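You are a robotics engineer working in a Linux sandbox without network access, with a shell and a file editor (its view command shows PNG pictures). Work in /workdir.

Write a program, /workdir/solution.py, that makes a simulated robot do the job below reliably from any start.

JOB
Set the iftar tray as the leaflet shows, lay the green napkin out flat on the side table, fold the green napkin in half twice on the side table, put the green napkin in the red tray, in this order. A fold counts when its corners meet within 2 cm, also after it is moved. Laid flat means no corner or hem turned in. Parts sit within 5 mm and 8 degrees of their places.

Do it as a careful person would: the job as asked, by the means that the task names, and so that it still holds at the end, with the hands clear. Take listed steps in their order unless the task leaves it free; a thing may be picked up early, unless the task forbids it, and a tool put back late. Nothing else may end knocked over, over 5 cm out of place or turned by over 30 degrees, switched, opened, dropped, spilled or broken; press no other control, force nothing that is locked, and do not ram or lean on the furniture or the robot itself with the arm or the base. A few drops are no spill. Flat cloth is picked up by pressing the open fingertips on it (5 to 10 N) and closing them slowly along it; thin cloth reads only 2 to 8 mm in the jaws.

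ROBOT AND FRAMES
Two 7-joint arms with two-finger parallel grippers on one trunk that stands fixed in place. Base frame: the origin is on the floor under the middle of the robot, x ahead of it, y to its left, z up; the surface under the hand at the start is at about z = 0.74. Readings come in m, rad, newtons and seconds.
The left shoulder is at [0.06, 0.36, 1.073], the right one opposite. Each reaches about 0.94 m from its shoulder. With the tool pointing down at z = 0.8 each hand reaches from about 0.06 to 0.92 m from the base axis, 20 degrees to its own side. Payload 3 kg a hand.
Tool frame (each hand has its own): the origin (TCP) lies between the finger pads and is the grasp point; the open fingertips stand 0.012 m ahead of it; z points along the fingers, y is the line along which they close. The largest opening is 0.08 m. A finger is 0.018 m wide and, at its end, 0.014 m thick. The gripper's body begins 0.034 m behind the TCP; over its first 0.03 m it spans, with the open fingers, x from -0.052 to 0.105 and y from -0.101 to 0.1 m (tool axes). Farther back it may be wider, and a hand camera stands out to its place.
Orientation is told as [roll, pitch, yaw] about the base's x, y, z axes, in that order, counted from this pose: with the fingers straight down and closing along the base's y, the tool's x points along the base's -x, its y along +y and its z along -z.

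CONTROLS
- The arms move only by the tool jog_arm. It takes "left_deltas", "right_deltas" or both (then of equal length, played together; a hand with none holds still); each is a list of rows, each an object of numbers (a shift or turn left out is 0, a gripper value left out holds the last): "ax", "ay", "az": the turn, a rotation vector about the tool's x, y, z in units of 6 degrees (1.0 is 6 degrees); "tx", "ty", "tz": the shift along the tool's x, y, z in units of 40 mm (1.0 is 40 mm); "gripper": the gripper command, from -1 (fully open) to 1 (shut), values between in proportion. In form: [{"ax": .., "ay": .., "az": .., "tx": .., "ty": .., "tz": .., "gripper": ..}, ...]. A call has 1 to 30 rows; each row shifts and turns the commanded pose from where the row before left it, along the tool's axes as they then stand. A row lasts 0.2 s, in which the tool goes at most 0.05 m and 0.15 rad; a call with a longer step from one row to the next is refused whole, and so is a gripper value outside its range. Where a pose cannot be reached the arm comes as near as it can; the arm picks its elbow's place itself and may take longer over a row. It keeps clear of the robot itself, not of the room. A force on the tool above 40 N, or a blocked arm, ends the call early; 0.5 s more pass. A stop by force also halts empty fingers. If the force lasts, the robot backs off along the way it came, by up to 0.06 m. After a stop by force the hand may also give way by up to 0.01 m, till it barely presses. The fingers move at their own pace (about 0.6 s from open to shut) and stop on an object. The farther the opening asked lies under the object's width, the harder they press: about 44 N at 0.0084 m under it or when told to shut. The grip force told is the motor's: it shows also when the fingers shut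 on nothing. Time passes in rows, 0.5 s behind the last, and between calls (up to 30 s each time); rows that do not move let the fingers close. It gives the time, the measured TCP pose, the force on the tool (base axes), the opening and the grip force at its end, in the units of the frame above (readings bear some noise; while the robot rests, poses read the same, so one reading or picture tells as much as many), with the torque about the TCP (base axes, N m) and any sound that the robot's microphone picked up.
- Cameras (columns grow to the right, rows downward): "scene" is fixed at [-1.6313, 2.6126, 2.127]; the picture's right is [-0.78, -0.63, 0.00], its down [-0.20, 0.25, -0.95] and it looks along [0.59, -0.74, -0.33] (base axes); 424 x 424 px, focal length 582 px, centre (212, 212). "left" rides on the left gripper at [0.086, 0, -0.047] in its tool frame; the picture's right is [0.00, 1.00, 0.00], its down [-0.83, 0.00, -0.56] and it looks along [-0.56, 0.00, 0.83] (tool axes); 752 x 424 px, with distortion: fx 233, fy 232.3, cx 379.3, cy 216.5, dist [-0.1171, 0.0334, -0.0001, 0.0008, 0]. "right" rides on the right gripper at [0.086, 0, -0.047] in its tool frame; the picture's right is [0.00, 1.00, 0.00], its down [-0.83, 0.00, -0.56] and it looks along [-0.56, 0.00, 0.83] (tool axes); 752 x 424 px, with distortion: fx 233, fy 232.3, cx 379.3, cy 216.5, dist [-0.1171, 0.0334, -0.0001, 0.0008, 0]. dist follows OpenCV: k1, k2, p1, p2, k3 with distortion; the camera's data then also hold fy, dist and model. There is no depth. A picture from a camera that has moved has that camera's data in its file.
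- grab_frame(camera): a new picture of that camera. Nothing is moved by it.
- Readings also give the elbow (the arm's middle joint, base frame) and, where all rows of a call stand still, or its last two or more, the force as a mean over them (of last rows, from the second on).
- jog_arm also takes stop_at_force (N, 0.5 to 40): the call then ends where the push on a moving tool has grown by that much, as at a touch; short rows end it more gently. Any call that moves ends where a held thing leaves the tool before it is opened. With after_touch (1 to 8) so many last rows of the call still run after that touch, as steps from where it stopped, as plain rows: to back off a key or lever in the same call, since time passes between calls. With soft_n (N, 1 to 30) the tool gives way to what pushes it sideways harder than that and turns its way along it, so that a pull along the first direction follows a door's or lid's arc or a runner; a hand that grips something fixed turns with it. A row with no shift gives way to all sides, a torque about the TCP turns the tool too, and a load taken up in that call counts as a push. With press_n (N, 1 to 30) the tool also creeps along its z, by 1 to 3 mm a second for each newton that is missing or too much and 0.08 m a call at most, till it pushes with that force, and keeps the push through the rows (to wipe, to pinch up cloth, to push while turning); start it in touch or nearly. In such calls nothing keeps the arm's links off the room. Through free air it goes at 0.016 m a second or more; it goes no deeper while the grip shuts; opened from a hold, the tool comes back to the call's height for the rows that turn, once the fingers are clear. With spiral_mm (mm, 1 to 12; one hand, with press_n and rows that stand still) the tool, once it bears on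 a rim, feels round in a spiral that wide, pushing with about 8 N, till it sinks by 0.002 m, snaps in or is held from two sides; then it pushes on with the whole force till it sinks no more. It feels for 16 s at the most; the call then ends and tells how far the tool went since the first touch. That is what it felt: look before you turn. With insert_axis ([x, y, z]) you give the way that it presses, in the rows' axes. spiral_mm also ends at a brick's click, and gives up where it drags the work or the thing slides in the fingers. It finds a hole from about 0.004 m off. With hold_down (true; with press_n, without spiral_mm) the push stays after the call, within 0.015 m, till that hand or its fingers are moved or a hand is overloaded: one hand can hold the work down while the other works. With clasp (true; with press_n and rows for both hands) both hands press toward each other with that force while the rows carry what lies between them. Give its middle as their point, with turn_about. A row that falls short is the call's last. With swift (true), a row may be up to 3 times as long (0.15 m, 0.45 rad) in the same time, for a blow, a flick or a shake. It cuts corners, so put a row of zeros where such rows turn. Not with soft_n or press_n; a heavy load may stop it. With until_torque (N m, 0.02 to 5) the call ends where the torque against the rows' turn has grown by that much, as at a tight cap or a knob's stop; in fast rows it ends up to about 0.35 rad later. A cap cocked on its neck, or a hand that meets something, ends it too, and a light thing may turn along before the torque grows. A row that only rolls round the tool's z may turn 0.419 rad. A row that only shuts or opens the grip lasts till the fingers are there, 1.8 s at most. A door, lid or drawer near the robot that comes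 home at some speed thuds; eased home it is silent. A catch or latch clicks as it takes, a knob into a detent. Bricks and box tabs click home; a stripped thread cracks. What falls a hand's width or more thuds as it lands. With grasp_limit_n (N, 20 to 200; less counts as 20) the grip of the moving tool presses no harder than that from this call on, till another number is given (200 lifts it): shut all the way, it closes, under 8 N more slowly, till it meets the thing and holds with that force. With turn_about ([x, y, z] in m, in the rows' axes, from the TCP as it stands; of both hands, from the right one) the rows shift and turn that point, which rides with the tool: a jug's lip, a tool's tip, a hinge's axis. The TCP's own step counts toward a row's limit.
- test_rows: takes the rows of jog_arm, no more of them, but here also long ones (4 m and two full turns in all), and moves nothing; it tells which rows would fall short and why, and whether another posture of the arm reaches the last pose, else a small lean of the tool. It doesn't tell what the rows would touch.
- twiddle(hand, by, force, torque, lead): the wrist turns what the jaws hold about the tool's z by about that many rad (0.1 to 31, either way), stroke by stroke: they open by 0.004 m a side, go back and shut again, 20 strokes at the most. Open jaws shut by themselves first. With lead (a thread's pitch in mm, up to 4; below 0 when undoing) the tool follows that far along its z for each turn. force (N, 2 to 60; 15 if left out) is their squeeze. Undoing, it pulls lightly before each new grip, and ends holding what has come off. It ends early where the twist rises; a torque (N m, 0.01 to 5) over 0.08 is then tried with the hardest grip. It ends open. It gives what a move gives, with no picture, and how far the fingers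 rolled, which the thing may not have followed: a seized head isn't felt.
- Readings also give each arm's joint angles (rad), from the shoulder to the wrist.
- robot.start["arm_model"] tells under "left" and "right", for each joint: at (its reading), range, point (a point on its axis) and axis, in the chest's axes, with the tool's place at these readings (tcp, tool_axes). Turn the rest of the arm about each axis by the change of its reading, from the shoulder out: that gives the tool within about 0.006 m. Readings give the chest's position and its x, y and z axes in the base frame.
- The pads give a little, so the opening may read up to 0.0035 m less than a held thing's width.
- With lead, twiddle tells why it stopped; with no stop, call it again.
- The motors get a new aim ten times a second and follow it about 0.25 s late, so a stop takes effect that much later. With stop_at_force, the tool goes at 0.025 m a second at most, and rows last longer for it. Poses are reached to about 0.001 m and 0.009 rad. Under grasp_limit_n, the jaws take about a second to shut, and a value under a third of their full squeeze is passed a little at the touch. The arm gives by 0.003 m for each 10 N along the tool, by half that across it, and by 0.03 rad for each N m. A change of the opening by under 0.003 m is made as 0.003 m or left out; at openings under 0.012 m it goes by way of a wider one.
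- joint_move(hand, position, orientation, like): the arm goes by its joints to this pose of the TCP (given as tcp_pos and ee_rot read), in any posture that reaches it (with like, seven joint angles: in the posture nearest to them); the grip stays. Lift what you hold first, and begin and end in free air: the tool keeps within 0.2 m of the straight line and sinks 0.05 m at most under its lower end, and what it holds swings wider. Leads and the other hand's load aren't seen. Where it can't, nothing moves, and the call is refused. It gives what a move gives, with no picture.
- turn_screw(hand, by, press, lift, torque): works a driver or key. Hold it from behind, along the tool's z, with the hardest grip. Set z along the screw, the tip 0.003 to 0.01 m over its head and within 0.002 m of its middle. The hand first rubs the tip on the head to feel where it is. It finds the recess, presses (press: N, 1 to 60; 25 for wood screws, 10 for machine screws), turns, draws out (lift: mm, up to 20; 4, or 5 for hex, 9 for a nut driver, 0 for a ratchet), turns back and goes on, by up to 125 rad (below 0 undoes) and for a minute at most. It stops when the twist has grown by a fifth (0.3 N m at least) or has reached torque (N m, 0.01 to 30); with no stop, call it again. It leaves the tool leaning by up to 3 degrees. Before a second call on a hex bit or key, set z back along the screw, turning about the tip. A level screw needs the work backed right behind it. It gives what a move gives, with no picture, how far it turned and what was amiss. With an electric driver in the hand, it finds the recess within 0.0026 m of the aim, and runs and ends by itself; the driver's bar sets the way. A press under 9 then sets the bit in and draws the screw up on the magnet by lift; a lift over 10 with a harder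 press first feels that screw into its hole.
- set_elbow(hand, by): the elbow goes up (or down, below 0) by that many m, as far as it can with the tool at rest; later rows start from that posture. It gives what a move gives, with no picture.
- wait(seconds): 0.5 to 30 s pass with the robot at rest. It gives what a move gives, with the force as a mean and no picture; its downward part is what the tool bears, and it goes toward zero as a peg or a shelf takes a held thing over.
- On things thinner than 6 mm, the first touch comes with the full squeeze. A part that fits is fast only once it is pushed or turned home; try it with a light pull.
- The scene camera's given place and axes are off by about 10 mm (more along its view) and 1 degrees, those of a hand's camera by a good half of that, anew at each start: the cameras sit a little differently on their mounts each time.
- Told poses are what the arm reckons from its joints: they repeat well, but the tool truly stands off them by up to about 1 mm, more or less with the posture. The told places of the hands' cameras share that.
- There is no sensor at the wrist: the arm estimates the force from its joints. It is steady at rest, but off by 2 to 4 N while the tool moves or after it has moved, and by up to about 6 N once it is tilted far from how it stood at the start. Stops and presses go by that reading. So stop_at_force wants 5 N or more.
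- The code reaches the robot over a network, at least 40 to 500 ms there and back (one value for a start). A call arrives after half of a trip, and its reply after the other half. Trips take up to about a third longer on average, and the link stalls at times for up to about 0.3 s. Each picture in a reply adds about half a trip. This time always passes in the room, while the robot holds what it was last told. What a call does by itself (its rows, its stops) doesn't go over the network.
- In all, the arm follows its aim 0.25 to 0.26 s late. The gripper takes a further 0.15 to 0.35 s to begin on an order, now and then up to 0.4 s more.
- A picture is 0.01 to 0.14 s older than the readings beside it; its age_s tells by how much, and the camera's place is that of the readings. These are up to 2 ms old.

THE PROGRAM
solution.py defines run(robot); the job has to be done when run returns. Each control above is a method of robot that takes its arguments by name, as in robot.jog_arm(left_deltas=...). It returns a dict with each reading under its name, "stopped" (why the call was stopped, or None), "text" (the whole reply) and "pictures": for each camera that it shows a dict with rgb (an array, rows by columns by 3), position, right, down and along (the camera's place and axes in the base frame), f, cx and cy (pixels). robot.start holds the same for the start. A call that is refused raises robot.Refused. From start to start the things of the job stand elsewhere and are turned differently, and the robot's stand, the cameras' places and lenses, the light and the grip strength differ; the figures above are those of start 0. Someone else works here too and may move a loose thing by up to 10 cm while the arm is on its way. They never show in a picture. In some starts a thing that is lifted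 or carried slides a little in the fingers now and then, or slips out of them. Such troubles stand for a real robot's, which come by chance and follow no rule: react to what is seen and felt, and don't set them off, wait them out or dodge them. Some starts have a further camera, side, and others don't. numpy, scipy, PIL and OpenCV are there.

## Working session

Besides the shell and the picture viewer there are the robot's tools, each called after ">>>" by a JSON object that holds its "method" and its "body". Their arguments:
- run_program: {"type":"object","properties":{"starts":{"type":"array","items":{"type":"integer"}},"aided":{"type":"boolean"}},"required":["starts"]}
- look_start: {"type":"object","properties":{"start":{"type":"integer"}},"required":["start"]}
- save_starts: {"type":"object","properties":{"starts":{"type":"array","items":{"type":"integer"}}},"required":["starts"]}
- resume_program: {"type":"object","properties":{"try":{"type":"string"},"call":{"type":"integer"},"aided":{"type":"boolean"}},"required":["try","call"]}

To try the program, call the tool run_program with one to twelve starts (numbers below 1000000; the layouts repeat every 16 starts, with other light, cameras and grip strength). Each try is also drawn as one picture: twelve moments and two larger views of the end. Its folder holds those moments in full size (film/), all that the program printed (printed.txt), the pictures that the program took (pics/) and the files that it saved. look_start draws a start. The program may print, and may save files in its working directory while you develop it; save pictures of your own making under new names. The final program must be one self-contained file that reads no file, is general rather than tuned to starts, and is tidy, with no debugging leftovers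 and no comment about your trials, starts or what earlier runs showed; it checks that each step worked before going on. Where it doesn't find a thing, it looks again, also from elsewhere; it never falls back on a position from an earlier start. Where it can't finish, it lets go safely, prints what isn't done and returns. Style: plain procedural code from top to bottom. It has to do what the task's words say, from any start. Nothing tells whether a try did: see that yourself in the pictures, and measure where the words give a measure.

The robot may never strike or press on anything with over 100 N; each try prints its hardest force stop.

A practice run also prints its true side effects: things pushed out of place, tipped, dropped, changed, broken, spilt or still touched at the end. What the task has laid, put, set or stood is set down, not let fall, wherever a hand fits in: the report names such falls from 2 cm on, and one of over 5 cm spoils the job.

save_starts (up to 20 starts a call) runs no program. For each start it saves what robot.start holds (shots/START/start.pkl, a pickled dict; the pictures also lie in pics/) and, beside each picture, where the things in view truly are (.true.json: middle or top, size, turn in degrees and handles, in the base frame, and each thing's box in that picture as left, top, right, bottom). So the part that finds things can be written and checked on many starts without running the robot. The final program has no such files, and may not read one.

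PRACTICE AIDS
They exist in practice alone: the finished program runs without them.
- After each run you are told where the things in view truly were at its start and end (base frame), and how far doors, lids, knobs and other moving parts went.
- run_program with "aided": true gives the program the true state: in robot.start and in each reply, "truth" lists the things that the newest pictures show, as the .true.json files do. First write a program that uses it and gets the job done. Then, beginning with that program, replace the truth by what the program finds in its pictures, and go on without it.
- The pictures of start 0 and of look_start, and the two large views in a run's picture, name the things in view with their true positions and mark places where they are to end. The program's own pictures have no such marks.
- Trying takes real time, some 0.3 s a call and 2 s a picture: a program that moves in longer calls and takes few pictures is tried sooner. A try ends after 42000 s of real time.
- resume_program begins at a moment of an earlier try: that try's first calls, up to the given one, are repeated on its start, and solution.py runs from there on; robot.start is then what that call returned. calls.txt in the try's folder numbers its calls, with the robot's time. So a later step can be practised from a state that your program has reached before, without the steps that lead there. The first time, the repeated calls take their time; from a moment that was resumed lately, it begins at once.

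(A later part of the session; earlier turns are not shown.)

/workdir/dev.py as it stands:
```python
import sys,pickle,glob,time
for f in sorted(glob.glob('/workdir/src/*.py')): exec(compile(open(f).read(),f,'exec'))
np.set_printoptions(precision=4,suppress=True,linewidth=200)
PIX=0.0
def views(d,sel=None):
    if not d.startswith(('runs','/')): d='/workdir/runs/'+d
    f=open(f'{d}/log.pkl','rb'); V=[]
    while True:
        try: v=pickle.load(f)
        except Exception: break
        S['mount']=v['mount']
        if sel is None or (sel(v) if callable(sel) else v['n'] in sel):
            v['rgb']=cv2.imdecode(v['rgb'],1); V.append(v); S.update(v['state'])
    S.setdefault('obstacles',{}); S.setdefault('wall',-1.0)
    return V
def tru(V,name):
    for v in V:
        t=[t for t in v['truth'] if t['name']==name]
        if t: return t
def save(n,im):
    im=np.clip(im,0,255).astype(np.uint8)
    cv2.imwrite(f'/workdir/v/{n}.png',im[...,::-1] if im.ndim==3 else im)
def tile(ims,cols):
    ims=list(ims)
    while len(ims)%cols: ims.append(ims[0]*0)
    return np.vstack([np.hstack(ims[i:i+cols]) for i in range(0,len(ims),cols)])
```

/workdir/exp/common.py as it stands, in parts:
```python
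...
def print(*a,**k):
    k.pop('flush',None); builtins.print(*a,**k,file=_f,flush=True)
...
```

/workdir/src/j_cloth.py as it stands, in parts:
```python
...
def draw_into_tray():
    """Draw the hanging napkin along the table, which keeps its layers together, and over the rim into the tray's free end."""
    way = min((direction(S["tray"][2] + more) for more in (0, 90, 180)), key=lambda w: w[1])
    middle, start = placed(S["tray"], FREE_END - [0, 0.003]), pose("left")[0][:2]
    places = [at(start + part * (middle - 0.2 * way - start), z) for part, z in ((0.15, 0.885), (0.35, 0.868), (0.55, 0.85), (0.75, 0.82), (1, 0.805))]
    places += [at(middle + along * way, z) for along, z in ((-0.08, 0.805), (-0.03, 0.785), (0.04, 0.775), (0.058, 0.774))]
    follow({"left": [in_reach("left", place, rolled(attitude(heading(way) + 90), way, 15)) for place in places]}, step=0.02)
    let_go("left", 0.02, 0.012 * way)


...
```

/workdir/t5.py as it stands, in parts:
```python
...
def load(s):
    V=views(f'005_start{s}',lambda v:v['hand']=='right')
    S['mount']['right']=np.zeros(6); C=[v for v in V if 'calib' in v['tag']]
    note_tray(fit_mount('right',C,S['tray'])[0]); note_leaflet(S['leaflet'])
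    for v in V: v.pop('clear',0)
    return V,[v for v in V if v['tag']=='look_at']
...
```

View /workdir/v/a.png

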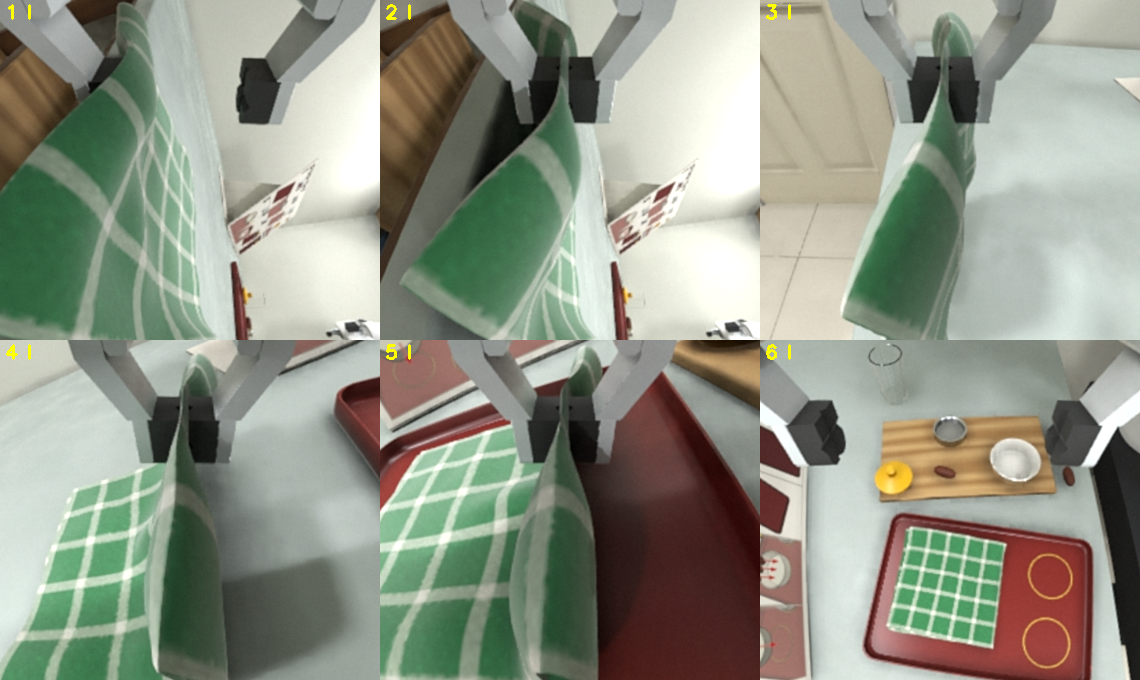

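```bash
cd /workdir
sed -i 's/(0.04, 0.775), (0.058, 0.774))/(0.03, 0.775), (0.048, 0.774))/' src/j_cloth.py
cat tab.py | head -20; python3 - <<'E'
from dev import *
import json
for s in range(16):
    T={}
    for f in glob.glob(f'shots/{s}/pics/*.true.json'):
        J=json.load(open(f)); J=J if isinstance(J,list) else J.get('things',J)
        for t in J:
            if 'centre' in t: T[(t['name'],tuple(t['centre']))]=t
    o=[]
    for n in ('red tray','wooden board','steel coaster','tea glass','glass cover','date bowl','date','iftar tray leaflet'):
        for t in T.values():
            if t['name']==n: o.append(f"{n.split()[-1][:3]} {100*t['centre'][0]:.0f},{100*t['centre'][1]:.0f}"+(f",{1000*t['centre'][2]-740:.0f}" if n[0] in 'stgd' else '')+(f"/{t['yaw']:.0f}" if n in('red tray','wooden board','date','iftar tray leaflet') or t['tilt']>60 else '')+(f"^{t['tilt']:.0f}" if t['tilt'] not in(0,90,180) else ''))
    print(s,'|'.join(o))
E
python3 t5.py | cut -c1-330
```

```text
import json,glob,pickle,numpy as np
def things(s):
    out=[]
    for f in glob.glob(f'shots/{s}/pics/*.true.json'):
        for t in json.load(open(f))['things']:
            t.pop('box',None)
            if t not in out: out.append(t)
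    return out
if __name__=='__main__':
  for n in ['red tray','tea glass','steel coaster','glass cover','date bowl','wooden board','iftar tray leaflet','side table']:
    print(n)
    for s in range(18):
        for t in things(s):
            if t['name']==n and (n!='red tray' or 'centre' in t): print('  ',s,t.get('centre',t.get('top')),t['size'] if s<2 or n=='side table' else '',t['yaw'],t.get('tilt'))
  print(set(t['name'] for s in range(20) for t in things(s)))
0 tra 55,-25/-87|boa 53,-51/-90|coa 56,-55,18|gla 76,-50,26/-89^87|cov 66,-45,26|bow 50,-47,22|dat 35,-45,9/60|dat 39,-56,19/-13|dat 49,-62,9/180|lea 87,-26/-86
1 tra 53,-24/-99|boa 53,-51/-90|coa 52,-61,15^15|gla 67,-58,54|cov 64,-47,26|bow 54,-45,22|dat 39,-61,13/82^27|dat 45,-44,19/133|dat 41,-56,19/8|lea 83,-26/-86
2 tra 49,-28/102|boa 50,-55/-90|coa 52,-59,18|gla 64,-66,44|cov 61,-50,26|bow 46,-51,22|dat 36,-48,19/-97|dat 32,-60,9/70|dat 44,-61,19/-28|lea 81,-32/-97
3 tra 42,-3/81|boa 45,-28/-86|coa 47,-32,18|gla 58,-43,44|cov 57,-22,26|bow 37,-25,22|dat 48,-23,19/-19|lea 80,-10/-79
4 tra 42,-22/-97|boa 43,-50/-90|coa 38,-58,18|gla 66,-56,27/-85^87|cov 54,-46,26|bow 40,-47,22|dat 29,-46,19/-115|dat 45,-61,9/149|dat 48,-47,19/92|lea 77,-27/-100
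5 tra 45,-4/-88|boa 42,-30/-88|coa 44,-37,18|gla 68,-39,44|cov 56,-30,26|bow 39,-27,22|dat 37,-35,19/-80|dat 27,-24,19/17|dat 29,-39,19/-37|lea 78,-9/-102
6 tra 49,-13/171|boa 43,-41/-90|coa 46,-45,18|gla 55,-49,54|cov 56,-36,26|bow 28,-31,20^15|dat 38,-45,19/-9|dat 36,-51,9/-130|dat 28,-42,19/14|lea 79,-21/-84
7 tra 41,-12/91|boa 43,-39/-92|coa 45,-43,18|gla 54,-43,54|cov 59,-33,23^22|bow 43,-34,22|dat 34,-37,19/-143|dat 39,-43,19/66|dat 29,-46,19/92|lea 80,-20/-109
8 tra 54,-23/118|boa 53,-51/-88|coa 55,-60,16^16|gla 76,-57,27/-96^87|cov 64,-46,26|bow 53,-48,22|dat 44,-45,19/55|dat 35,-55,9/52|dat 44,-56,19/6|lea 90,-31/-94
9 tra 46,5/-85|boa 43,-21/-90|coa 44,-31,15^15|gla 65,-34,27/63^87|cov 59,-18,23^19|bow 32,-20,22|dat 48,-16,19/-14|dat 28,-13,19/85|dat 30,-33,9/-22|lea 80,-2/-88
10 tra 42,-4/-91|boa 43,-31/-92|coa 41,-38,18|gla 66,-38,26/-92^87|cov 60,-25,22^18|bow 40,-27,22|dat 28,-25,14/-30^42|dat 32,-25,19/-90|dat 34,-37,19/86|lea 81,-8/-82
11 tra 45,-18/-76|boa 43,-46/-90|coa 46,-52,18|gla 66,-57,27/-109^87|cov 54,-42,26|bow 40,-42,22|dat 32,-57,9/21|dat 47,-44,19/-91|dat 37,-56,9/-49|lea 79,-22/-87
12 tra 42,-9/-101|boa 44,-36/-94|coa 42,-44,18|gla 56,-42,54|cov 56,-30,26|bow 40,-32,22|dat 48,-32,19/-158|dat 30,-29,19/99|dat 36,-41,19/-115|lea 79,-14/-80
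13 tra 54,-25/-103|boa 53,-51/-90|coa 55,-57,18|gla 78,-57,27/-96^87|cov 66,-45,26|bow 50,-47,22|dat 40,-45,19/132|dat 46,-58,19/-96|dat 40,-59,19/-169|lea 88,-31/-89
14 tra 45,-12/80|boa 43,-40/-93|coa 42,-47,18|gla 58,-57,27/-167^87|cov 54,-32,26|bow 44,-34,22|dat 34,-34,19/-17|dat 34,-39,19/45|lea 76,-21/-88
15 tra 43,-16/-91|boa 44,-41/-92|coa 46,-50,18|gla 56,-53,44|cov 56,-38,26|bow 40,-38,22|dat 39,-51,9/21|dat 48,-37,19/81|lea 73,-18/-87
0 3.7 cove 0.43 [ 0 -1  0] 4/0 | bowl 0.59 [ 0 -2 -2] 1/0 | coas 0.49 [ 0 -3 -6] 5/0 | date 0.49 [-1 -3 -3] 4/180 y-4 | date 0.48 [ 0 -3 -2] 4/180 y1 | glas 0.35 [-100  217   -2] 76/87 y58
1 2.4 cove 0.44 [0 0 1] 5/0 | bowl 0.60 [ 0 -1  1] 2/0 | bowl 0.29 [  -6 -167   -7] 36/0 | date 0.49 [ 0 -2 -1] 1/0 y1 | date 0.47 [ 1 -1  0] 27/27 y0 | date 0.47 [ 0 -1 -2] 6/0 y2 | glas 0.46 [ 0  0 -4] 2/0 | glas 0.21 [-62 264  -2] 7/0
2 2.5 cove 0.46 [ 0 -1  1] 4/0 | bowl 0.62 [-1 -1 -2] 2/0 | coas 0.52 [-2 -2 -4] 5/0 | date 0.54 [-2 -3 -2] 0/180 y2 | date 0.53 [-3 -3 -2] 5/0 y-1 | date 0.49 [-1 -3 -2] 2/0 y-1 | glas 0.51 [ 0 -1 -2] 0/0
3 2.4 cove 0.43 [-1 -1  2] 3/0 | bowl 0.57 [0 0 0] 2/0 | coas 0.47 [ 0 -2 -2] 7/0 | date 0.51 [ 1  0 -1] 4/180 y-1 | date 0.51 [ 0  0 -1] 3/180 y4 | date 0.44 [ 0  0 -2] 25/0 y15 | glas 0.46 [ 1 -1 -1] 2/0
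4 3.8 cove 0.47 [1 0 1] 4/0 | bowl 0.63 [1 1 0] 1/0 | coas 0.46 [-1  1 -2] 4/0 | date 0.54 [1 0 0] 3/0 y1 | date 0.52 [2 0 1] 1/0 y-4 | date 0.45 [0 2 0] 5/90 y-5 | glas 0.28 [ 3  0 -5] 86/87 y0 | glas 0.22 [-149  280   16] 96/87 y83
6 2.7 cove 0.45 [-1  1  1] 4/0 | bowl 0.59 [ 2 -1  1] 13/15 | bowl 0.42 [134  88 -14] 12/15 | coas 0.50 [ 1 -2 -9] 14/0 | date 0.49 [1 0 0] 2/0 y-1 | date 0.49 [ 0  0 -1] 0/0 y-0 | date 0.44 [ 0  0 -1] 5/90 y-2 | glas 0.44 [ 0  0 -1] 1/0
7 2.5 cove 0.42 [-2  2  1] 17/22 | bowl 0.60 [-1 -1  1] 3/0 | bowl 0.29 [  12 -101   -8] 30/0 | date 0.51 [ 1 -1 -1] 6/0 y7 | date 0.51 [ 0 -1 -2] 20/0 y-7 | date 0.47 [-1  0 -2] 6/0 y1 | glas 0.45 [ 1  1 -3] 1/0
8 3.7 cove 0.41 [-1  0  1] 1/0 | bowl 0.57 [ 0 -1  0] 2/0 | coas 0.54 [-1 -1 -6] 15/16 | date 0.49 [-1 -1 -1] 0/180 y0 | date 0.48 [ 0 -1  0] 5/0 y4 | date 0.47 [ 0 -1 -1] 4/0 y2 | glas 0.32 [0 0 0] 85/87 y6 | glas 0.24 [-340  324   -5] 90/87 y37
9 3.7 bowl 0.59 [ 0 -1  0] 1/0 | coas 0.53 [ 0 -1 -5] 14/15 | date 0.51 [ 0 -2  1] 1/0 y1 | date 0.50 [-1 -1  0] 2/180 y-3 | date 0.48 [-1 -1  0] 6/0 y-2 | glas 0.17 [-96 367   5] 85/87 y-65
10 3.7 cove 0.35 [ 0  0 -1] 16/18 | bowl 0.58 [0 0 0] 1/0 | coas 0.46 [ 0  3 -4] 6/0 | date 0.53 [0 0 1] 4/0 y-2 | date 0.46 [1 0 0] 3/0 y-3 | date 0.45 [ 1 -1  1] 31/42 y5 | glas 0.36 [-139  308   -3] 78/87 y80 | glas 0.17 [-311   20   27] 5/87
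11 3.7 cove 0.45 [-1  0  0] 3/0 | bowl 0.59 [ 0 -1 -2] 1/0 | coas 0.47 [ 0 -2 -3] 6/0 | date 0.51 [ 0 -1 -1] 1/0 y-1 | date 0.50 [ 1 -1 -2] 3/180 y1 | date 0.43 [ 0 -1 -2] 5/90 y-3 | glas 0.30 [-111  377    9] 89/87 y-85 | glas 0.27 [ 5 -2 -5] 83/87 y-6
14 3.5 cove 0.39 [-1  0  0] 3/0 | bowl 0.53 [0 0 0] 3/0 | coas 0.39 [-1  2 -7] 3/0 | date 0.43 [ 0  0 -1] 3/0 y0 | date 0.41 [ 0  0 -1] 8/0 y-10 | date 0.32 [ 2 -1  1] 29/0 y38 | glas 0.24 [-235  433   -2] 82/87 y0 | glas 0.17 [-60 216  14] 4/87
```

```bash
cd /workdir && python3 - <<'E'
from dev import *
ims=[]
for s in (0,4,9,2):
    for v in views(f'005_start{s}',[8,10]): ims.append(v['rgb'][::-1,::-1])
save('a',cv2.resize(tile(ims,2),None,fx=.9,fy=.9,interpolation=cv2.INTER_AREA))
E
```

```text
(no output)
```

View /workdir/v/a.png

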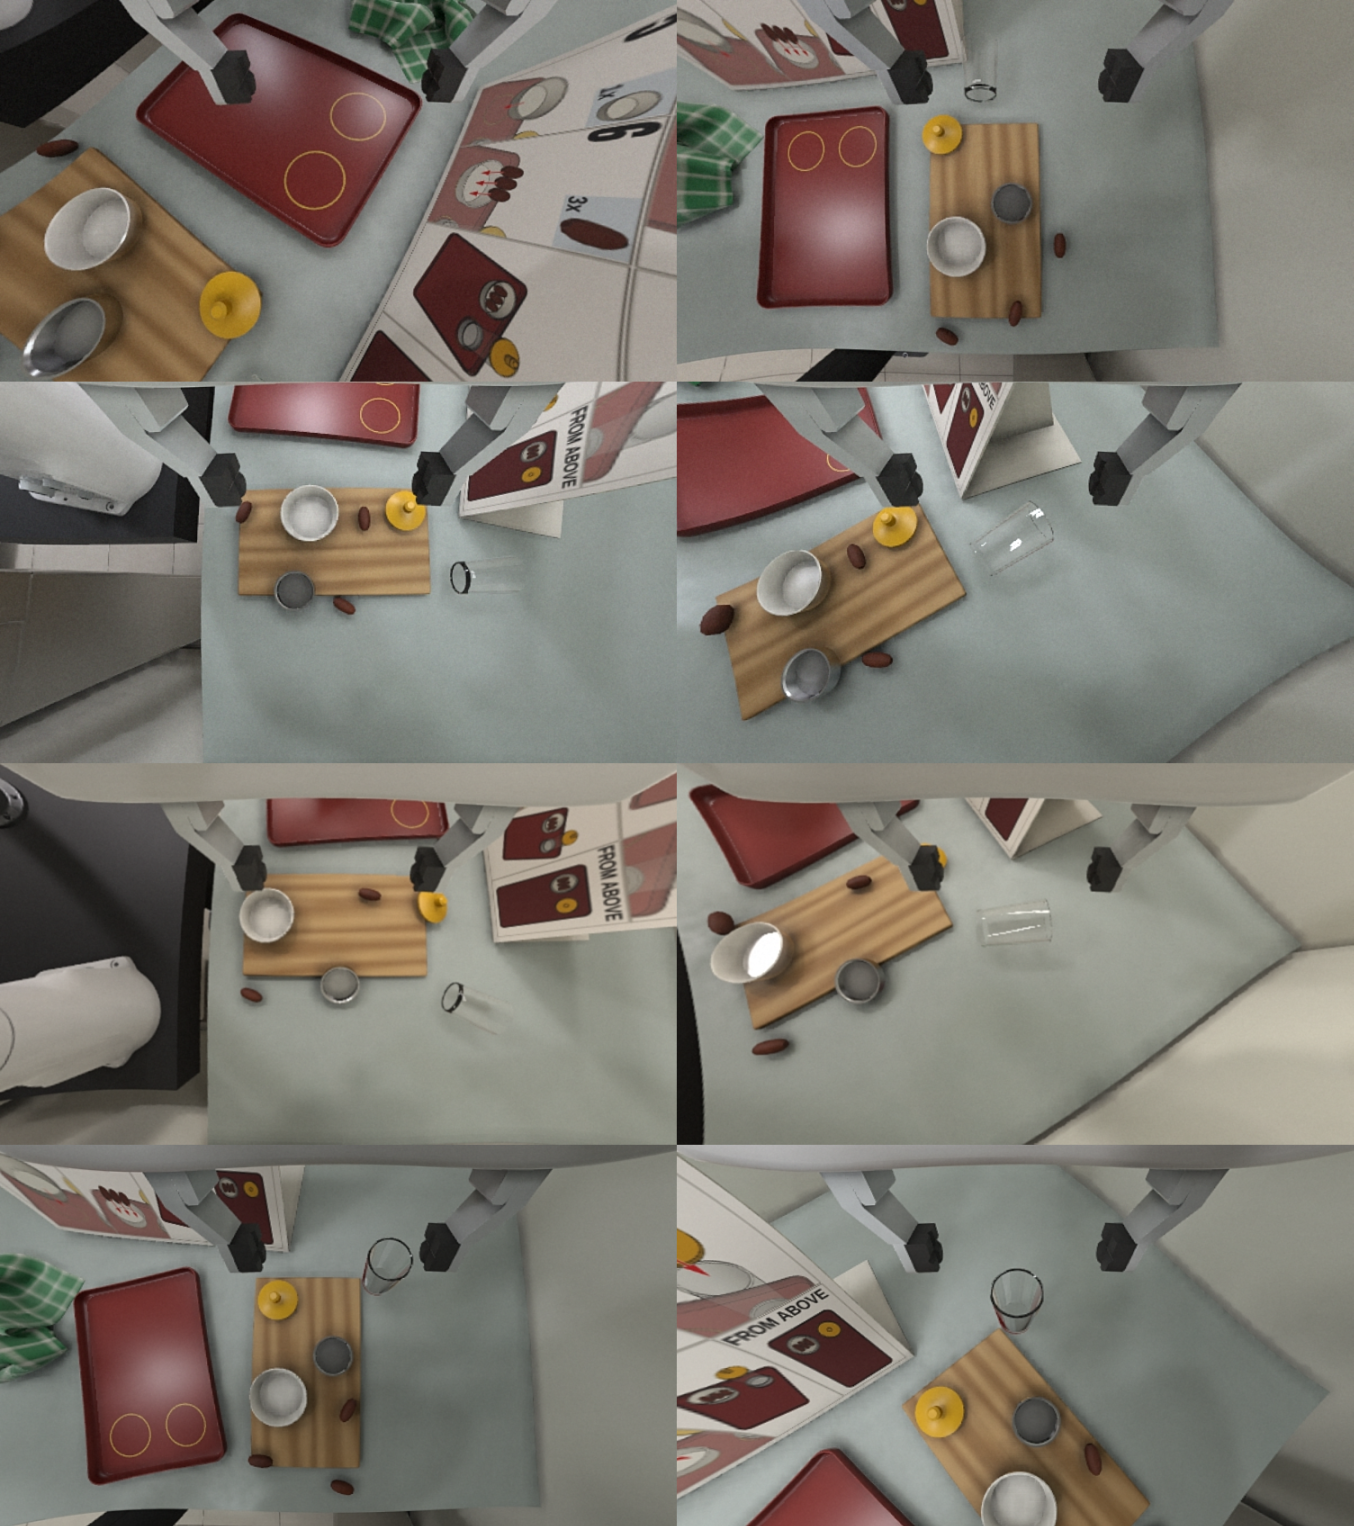

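```bash
cd /workdir && ls && wc -l src/*.py && cat src/a_motion.py src/b_camera.py
```

```text
__pycache__
ba.py
build.sh
crop.py
dev.py
exp
kin.py
mont.py
naps.py
pics
runs
sheet.py
shots
solution.py
src
start0
t10.py
t11.py
t12.py
t13.py
t2.py
t3.py
t4.py
t5.py
t6.py
t7.py
t8.py
t9.py
tab.py
v
z2.py
zoom.py
  180 src/a_motion.py
   91 src/b_camera.py
  118 src/c_tray.py
  245 src/d_room.py
  242 src/e_parts.py
  106 src/h_napkin.py
  120 src/i_air.py
  344 src/j_cloth.py
 1446 total
import itertools

import cv2
import numpy as np
from scipy import ndimage
from scipy.optimize import least_squares
from scipy.spatial.transform import Rotation

HANDS = ("left", "right")
UP = np.array([0.0, 0.0, 1.0])
TOOL_DOWN = np.diag([-1.0, 1.0, -1.0])
TIP = 0.012           # fingertips ahead of the TCP
MAX_GAP = 0.08
TABLE_Z = 0.74
TABLE_WIDTH = 1.23

# What the program knows: the robot, its last readings, and all that it has measured.
S = {}


def require(condition, trouble):
    """Break off the step in hand unless the condition holds."""
    if not condition:
        raise RuntimeError(trouble)


def attempt(action, *arguments, **options):
    """Carry out an action and tell whether it got to its end."""
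    try:
        action(*arguments, **options)
    except (RuntimeError, S["robot"].Refused) as trouble:
        print(f"{action.__name__} broke off: {trouble}.")
        return False
    return True


# ---------------------------------------------------------------- geometry

def unit(v):
    return np.asarray(v, float) / max(np.linalg.norm(v), 1e-12)


def wrap(angle, period=360.0):
    return (angle + period / 2) % period - period / 2


def heading(v):
    return np.degrees(np.arctan2(v[1], v[0]))


def direction(degrees):
    return np.array([np.cos(np.radians(degrees)), np.sin(np.radians(degrees))])


def left_of(way):
    return np.array([-way[1], way[0]])


def at(xy, z):
    return np.array([xy[0], xy[1], z], float)


def turn(axis, degrees):
    return Rotation.from_rotvec(unit(axis) * np.radians(degrees)).as_matrix()


def attitude(yaw, pitch=0.0, roll=0.0):
    """Tool axes. At yaw 0 the camera looks along +x; a positive pitch lifts it."""
    return Rotation.from_euler("xyz", [roll, pitch, yaw], degrees=True).as_matrix() @ TOOL_DOWN


# ---------------------------------------------------------------- moving

def other(hand):
    return "left" if hand == "right" else "right"


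def pose(hand):
    reading = S["reading"]
    axes = Rotation.from_euler("xyz", reading[hand + "_ee_rot"]).as_matrix() @ TOOL_DOWN
    return np.array(reading[hand + "_tcp_pos"]), axes


def gap(hand):
    return S["reading"][hand + "_finger_gap"]


def force(hand):
    return np.array(S["reading"][hand + "_wrist_force"])


def grip_value(opening):
    return float(np.clip(1 - 2 * opening / MAX_GAP, -1, 1))


def jog(rows, **options):
    S["reading"] = S["robot"].jog_arm(**{hand + "_deltas": r for hand, r in rows.items()}, **options)
    return S["reading"]["stopped"]


def angles_of(hand, axes):
    """The tool's yaw, counted within the span of this hand's wrist, and its lean about the base's x and y."""
    hinge = np.cross(-UP, axes[:, 2])
    lean = unit(hinge) * np.degrees(np.arctan2(np.linalg.norm(hinge), -axes[2, 2]))
    yaw = heading(Rotation.from_rotvec(-lean, degrees=True).apply(-axes[:, 0]))
    middle = np.interp(np.linalg.norm(lean), [45, 90], [70, 15]) * (1 if hand == "right" else -1)
    return np.array([middle + wrap(yaw - middle), lean[0], lean[1]])


def axes_of(angles):
    return Rotation.from_rotvec([angles[1], angles[2], 0], degrees=True).as_matrix() @ attitude(angles[0])


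def row_between(a, b):
    shift = a[1].T @ (b[0] - a[0]) / 0.04
    twist = Rotation.from_matrix(a[1].T @ b[1]).as_rotvec(degrees=True) / 6
    return dict(zip(("tx", "ty", "tz", "ax", "ay", "az"), map(float, (*shift, *twist))))


def rows_along(paths, step, swing=7.5):
    """Rows that lead each hand through its poses, the hands keeping pace."""
    last = {hand: pose(hand) for hand in paths}
    rows = {hand: [] for hand in paths}
    for goals in zip(*paths.values()):
        legs = {hand: (last[hand][0], np.asarray(goal[0]) - last[hand][0], angles_of(hand, last[hand][1]),
                       angles_of(hand, goal[1]) - angles_of(hand, last[hand][1]))
                for hand, goal in zip(paths, goals)}
        count = max(max(np.linalg.norm(leg[1]) / step, (abs(leg[3][0]) + np.hypot(*leg[3][1:])) / swing) for leg in legs.values())
        count = max(1, int(np.ceil(count)))
        for hand, (place, shift, angles, change) in legs.items():
            for part in np.arange(1, count + 1) / count:
                here = place + part * shift, axes_of(angles + part * change)
                rows[hand].append(row_between(last[hand], here))
                last[hand] = here
    return rows


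def over_table(place, axes):
    """Whether fingertips, hand, camera and wrist all stay over the table in this pose, or beside it."""
    hand = np.array([[0, 0, TIP - 0.002], [0.105, 0, -0.034], [-0.052, 0, -0.034], [0, 0.102, -0.034], [0, -0.102, -0.034]])
    points = place + np.vstack([hand @ axes.T, -0.21 * axes[:, 2] - 0.11 * UP])
    return ((points[:, 2] > TABLE_Z) | (points[:, 1] > S["table"][1] - 0.002)).all()


def feasible(paths):
    """Whether the hands stay over the table on these paths, and the arms reach all of them."""
    if not all(over_table(*goal) for path in paths.values() for goal in path):
        return False
    for coarseness in itertools.count(1):
        rows = rows_along(paths, 0.045 * coarseness, 7.5 * coarseness)
        if len(next(iter(rows.values()))) <= 30:
            return "every row is in reach" in S["robot"].test_rows(**{hand + "_deltas": r for hand, r in rows.items()})["text"]


def follow(paths, step=0.045, opening=None, **options):
    """Lead each hand through the poses in paths[hand], and check that it got to the last."""
    rows = rows_along(paths, step)
    count = len(next(iter(rows.values())))
    require(feasible(paths), "a pose is out of reach")
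    if opening is not None:
        for r in rows.values():
            r[0]["gripper"] = grip_value(opening)
    for first in range(0, count, 30):
        stopped = jog({hand: r[first:first + 30] for hand, r in rows.items()}, **options)
        require(not stopped, f"a move was stopped ({stopped})")
    require(all(np.linalg.norm(pose(hand)[0] - path[-1][0]) < 0.012 for hand, path in paths.items()), "a move fell short")


def by_hand(steps):
    """The paths that a list of steps makes, each step with a pose for every hand that moves."""
    return {hand: [poses[hand] for poses in steps] for hand in steps[0]}


def move(hand, place, axes=None, **options):
    follow({hand: [(np.asarray(place, float), pose(hand)[1] if axes is None else axes)]}, **options)


def set_fingers(hand, opening, **options):
    jog({hand: [{"gripper": grip_value(opening)}]}, **options)
    return gap(hand)


# ---------------------------------------------------------------- cameras

# A hand's camera in its tool frame, as built; the true mount is measured at each start.
CAMERA_PLACE = np.array([0.086, 0.0, -0.047])
CAMERA_AXES = np.array([[0.0, 1.0, 0.0], [-0.827, 0.0, -0.5622], [-0.5622, 0.0, 0.827]]).T


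def look(hand):
    """A new picture of this hand's camera, with the pose and opening that the hand had."""
    picture = S["robot"].grab_frame(camera=hand)["pictures"][hand]
    return dict(picture, hand=hand, tool=pose(hand), gap=gap(hand))


def camera_pose(view):
    """Place and axes (right, down, along) of a view's camera, with its mount corrected."""
    mount = S["mount"][view["hand"]]
    place, axes = view["tool"]
    return place + axes @ (CAMERA_PLACE + CAMERA_AXES @ mount[:3]), axes @ CAMERA_AXES @ cv2.Rodrigues(mount[3:])[0]


def project(view, points):
    """Pixels of base-frame points; those that the lens cannot see land far outside the picture."""
    place, axes = camera_pose(view)
    local = (np.asarray(points) - place) @ axes
    depth = np.maximum(local[..., 2], 1e-6)
    x, y = np.clip(local[..., 0] / depth, -3, 3), np.clip(local[..., 1] / depth, -3, 3)
    k1, k2, p1, p2, k3 = view["dist"]
    r2 = x * x + y * y
    radial = 1 + r2 * (k1 + r2 * (k2 + r2 * k3))
    return np.stack([view["f"] * (x * radial + 2 * p1 * x * y + p2 * (r2 + 2 * x * x)) + view["cx"] - 0.5,
                     view["fy"] * (y * radial + 2 * p2 * x * y + p1 * (r2 + 2 * y * y)) + view["cy"] - 0.5], -1)


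def rays(view, pixels):
    """The camera's place and the unit directions in which it sees the pixels."""
    place, axes = camera_pose(view)
    lens = np.array([[view["f"], 0, view["cx"] - 0.5], [0, view["fy"], view["cy"] - 0.5], [0, 0, 1]])
    flat = cv2.undistortPointsIter(np.array(pixels, float).reshape(-1, 1, 2), lens, np.array(view["dist"], float),
                                   None, None, (cv2.TERM_CRITERIA_COUNT, 25, 0))[:, 0]
    ways = np.column_stack([flat, np.ones(len(flat))]) @ axes.T
    return place, ways / np.linalg.norm(ways, axis=1, keepdims=True)


def on_plane(view, pixels, z):
    place, ways = rays(view, pixels)
    return place[:2] + ways[:, :2] * ((z - place[2]) / np.minimum(ways[:, 2], -1e-3))[:, None]


def sample(image, pixels):
    pixels = np.asarray(pixels, np.float32)
    return cv2.remap(image, pixels[..., 0], pixels[..., 1], cv2.INTER_LINEAR)


def box_corners(xs, ys, zs):
    return np.array([[x, y, z] for x in xs for y in ys for z in zs])


def clear_pixels(view):
    """1 where the picture shows the room, 0 where the hand's own fingers and body may hide it."""
    if "clear" not in view:
        clear = np.zeros(view["rgb"].shape[:2], np.uint8)
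        clear[2:-2, 2:-2] = 1
        place, axes = view["tool"]
        half = view["gap"] / 2
        parts = [box_corners([0.0, 0.035], np.linspace(-0.1, 0.1, 9), [-0.032, -0.06])]
        for side in (-1, 1):
            pad = box_corners([-0.011, 0.011], side * (half + np.array([-0.003, 0.017])), [-0.012, 0.014])
            root = box_corners([-0.013, 0.013], side * (half + np.array([-0.003, 0.031])), [-0.03, -0.06])
            parts += [pad, np.vstack([pad[::2], root])]
        for part in parts:
            cv2.fillConvexPoly(clear, cv2.convexHull(project(view, place + part @ axes.T).astype(np.int32)), 0)
        view["clear"] = clear
    return view["clear"]


def plan_grid(low, high, cell):
    """The xy of every cell of a plan; rows run along x, columns along y."""
    return np.stack(np.meshgrid(np.arange(low[0], high[0], cell), np.arange(low[1], high[1], cell), indexing="ij"), -1)


def raised(xy, z):
    xy = np.asarray(xy, float)
    return np.concatenate([xy, np.full(xy.shape[:-1] + (1,), z)], -1)


def plan_of(view, grid, z):
    """The view as seen from straight above at height z, and where it is valid."""
    pixels = project(view, raised(grid, z))
    return sample(view["rgb"], pixels).astype(np.float32), sample(clear_pixels(view), pixels) > 0
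```

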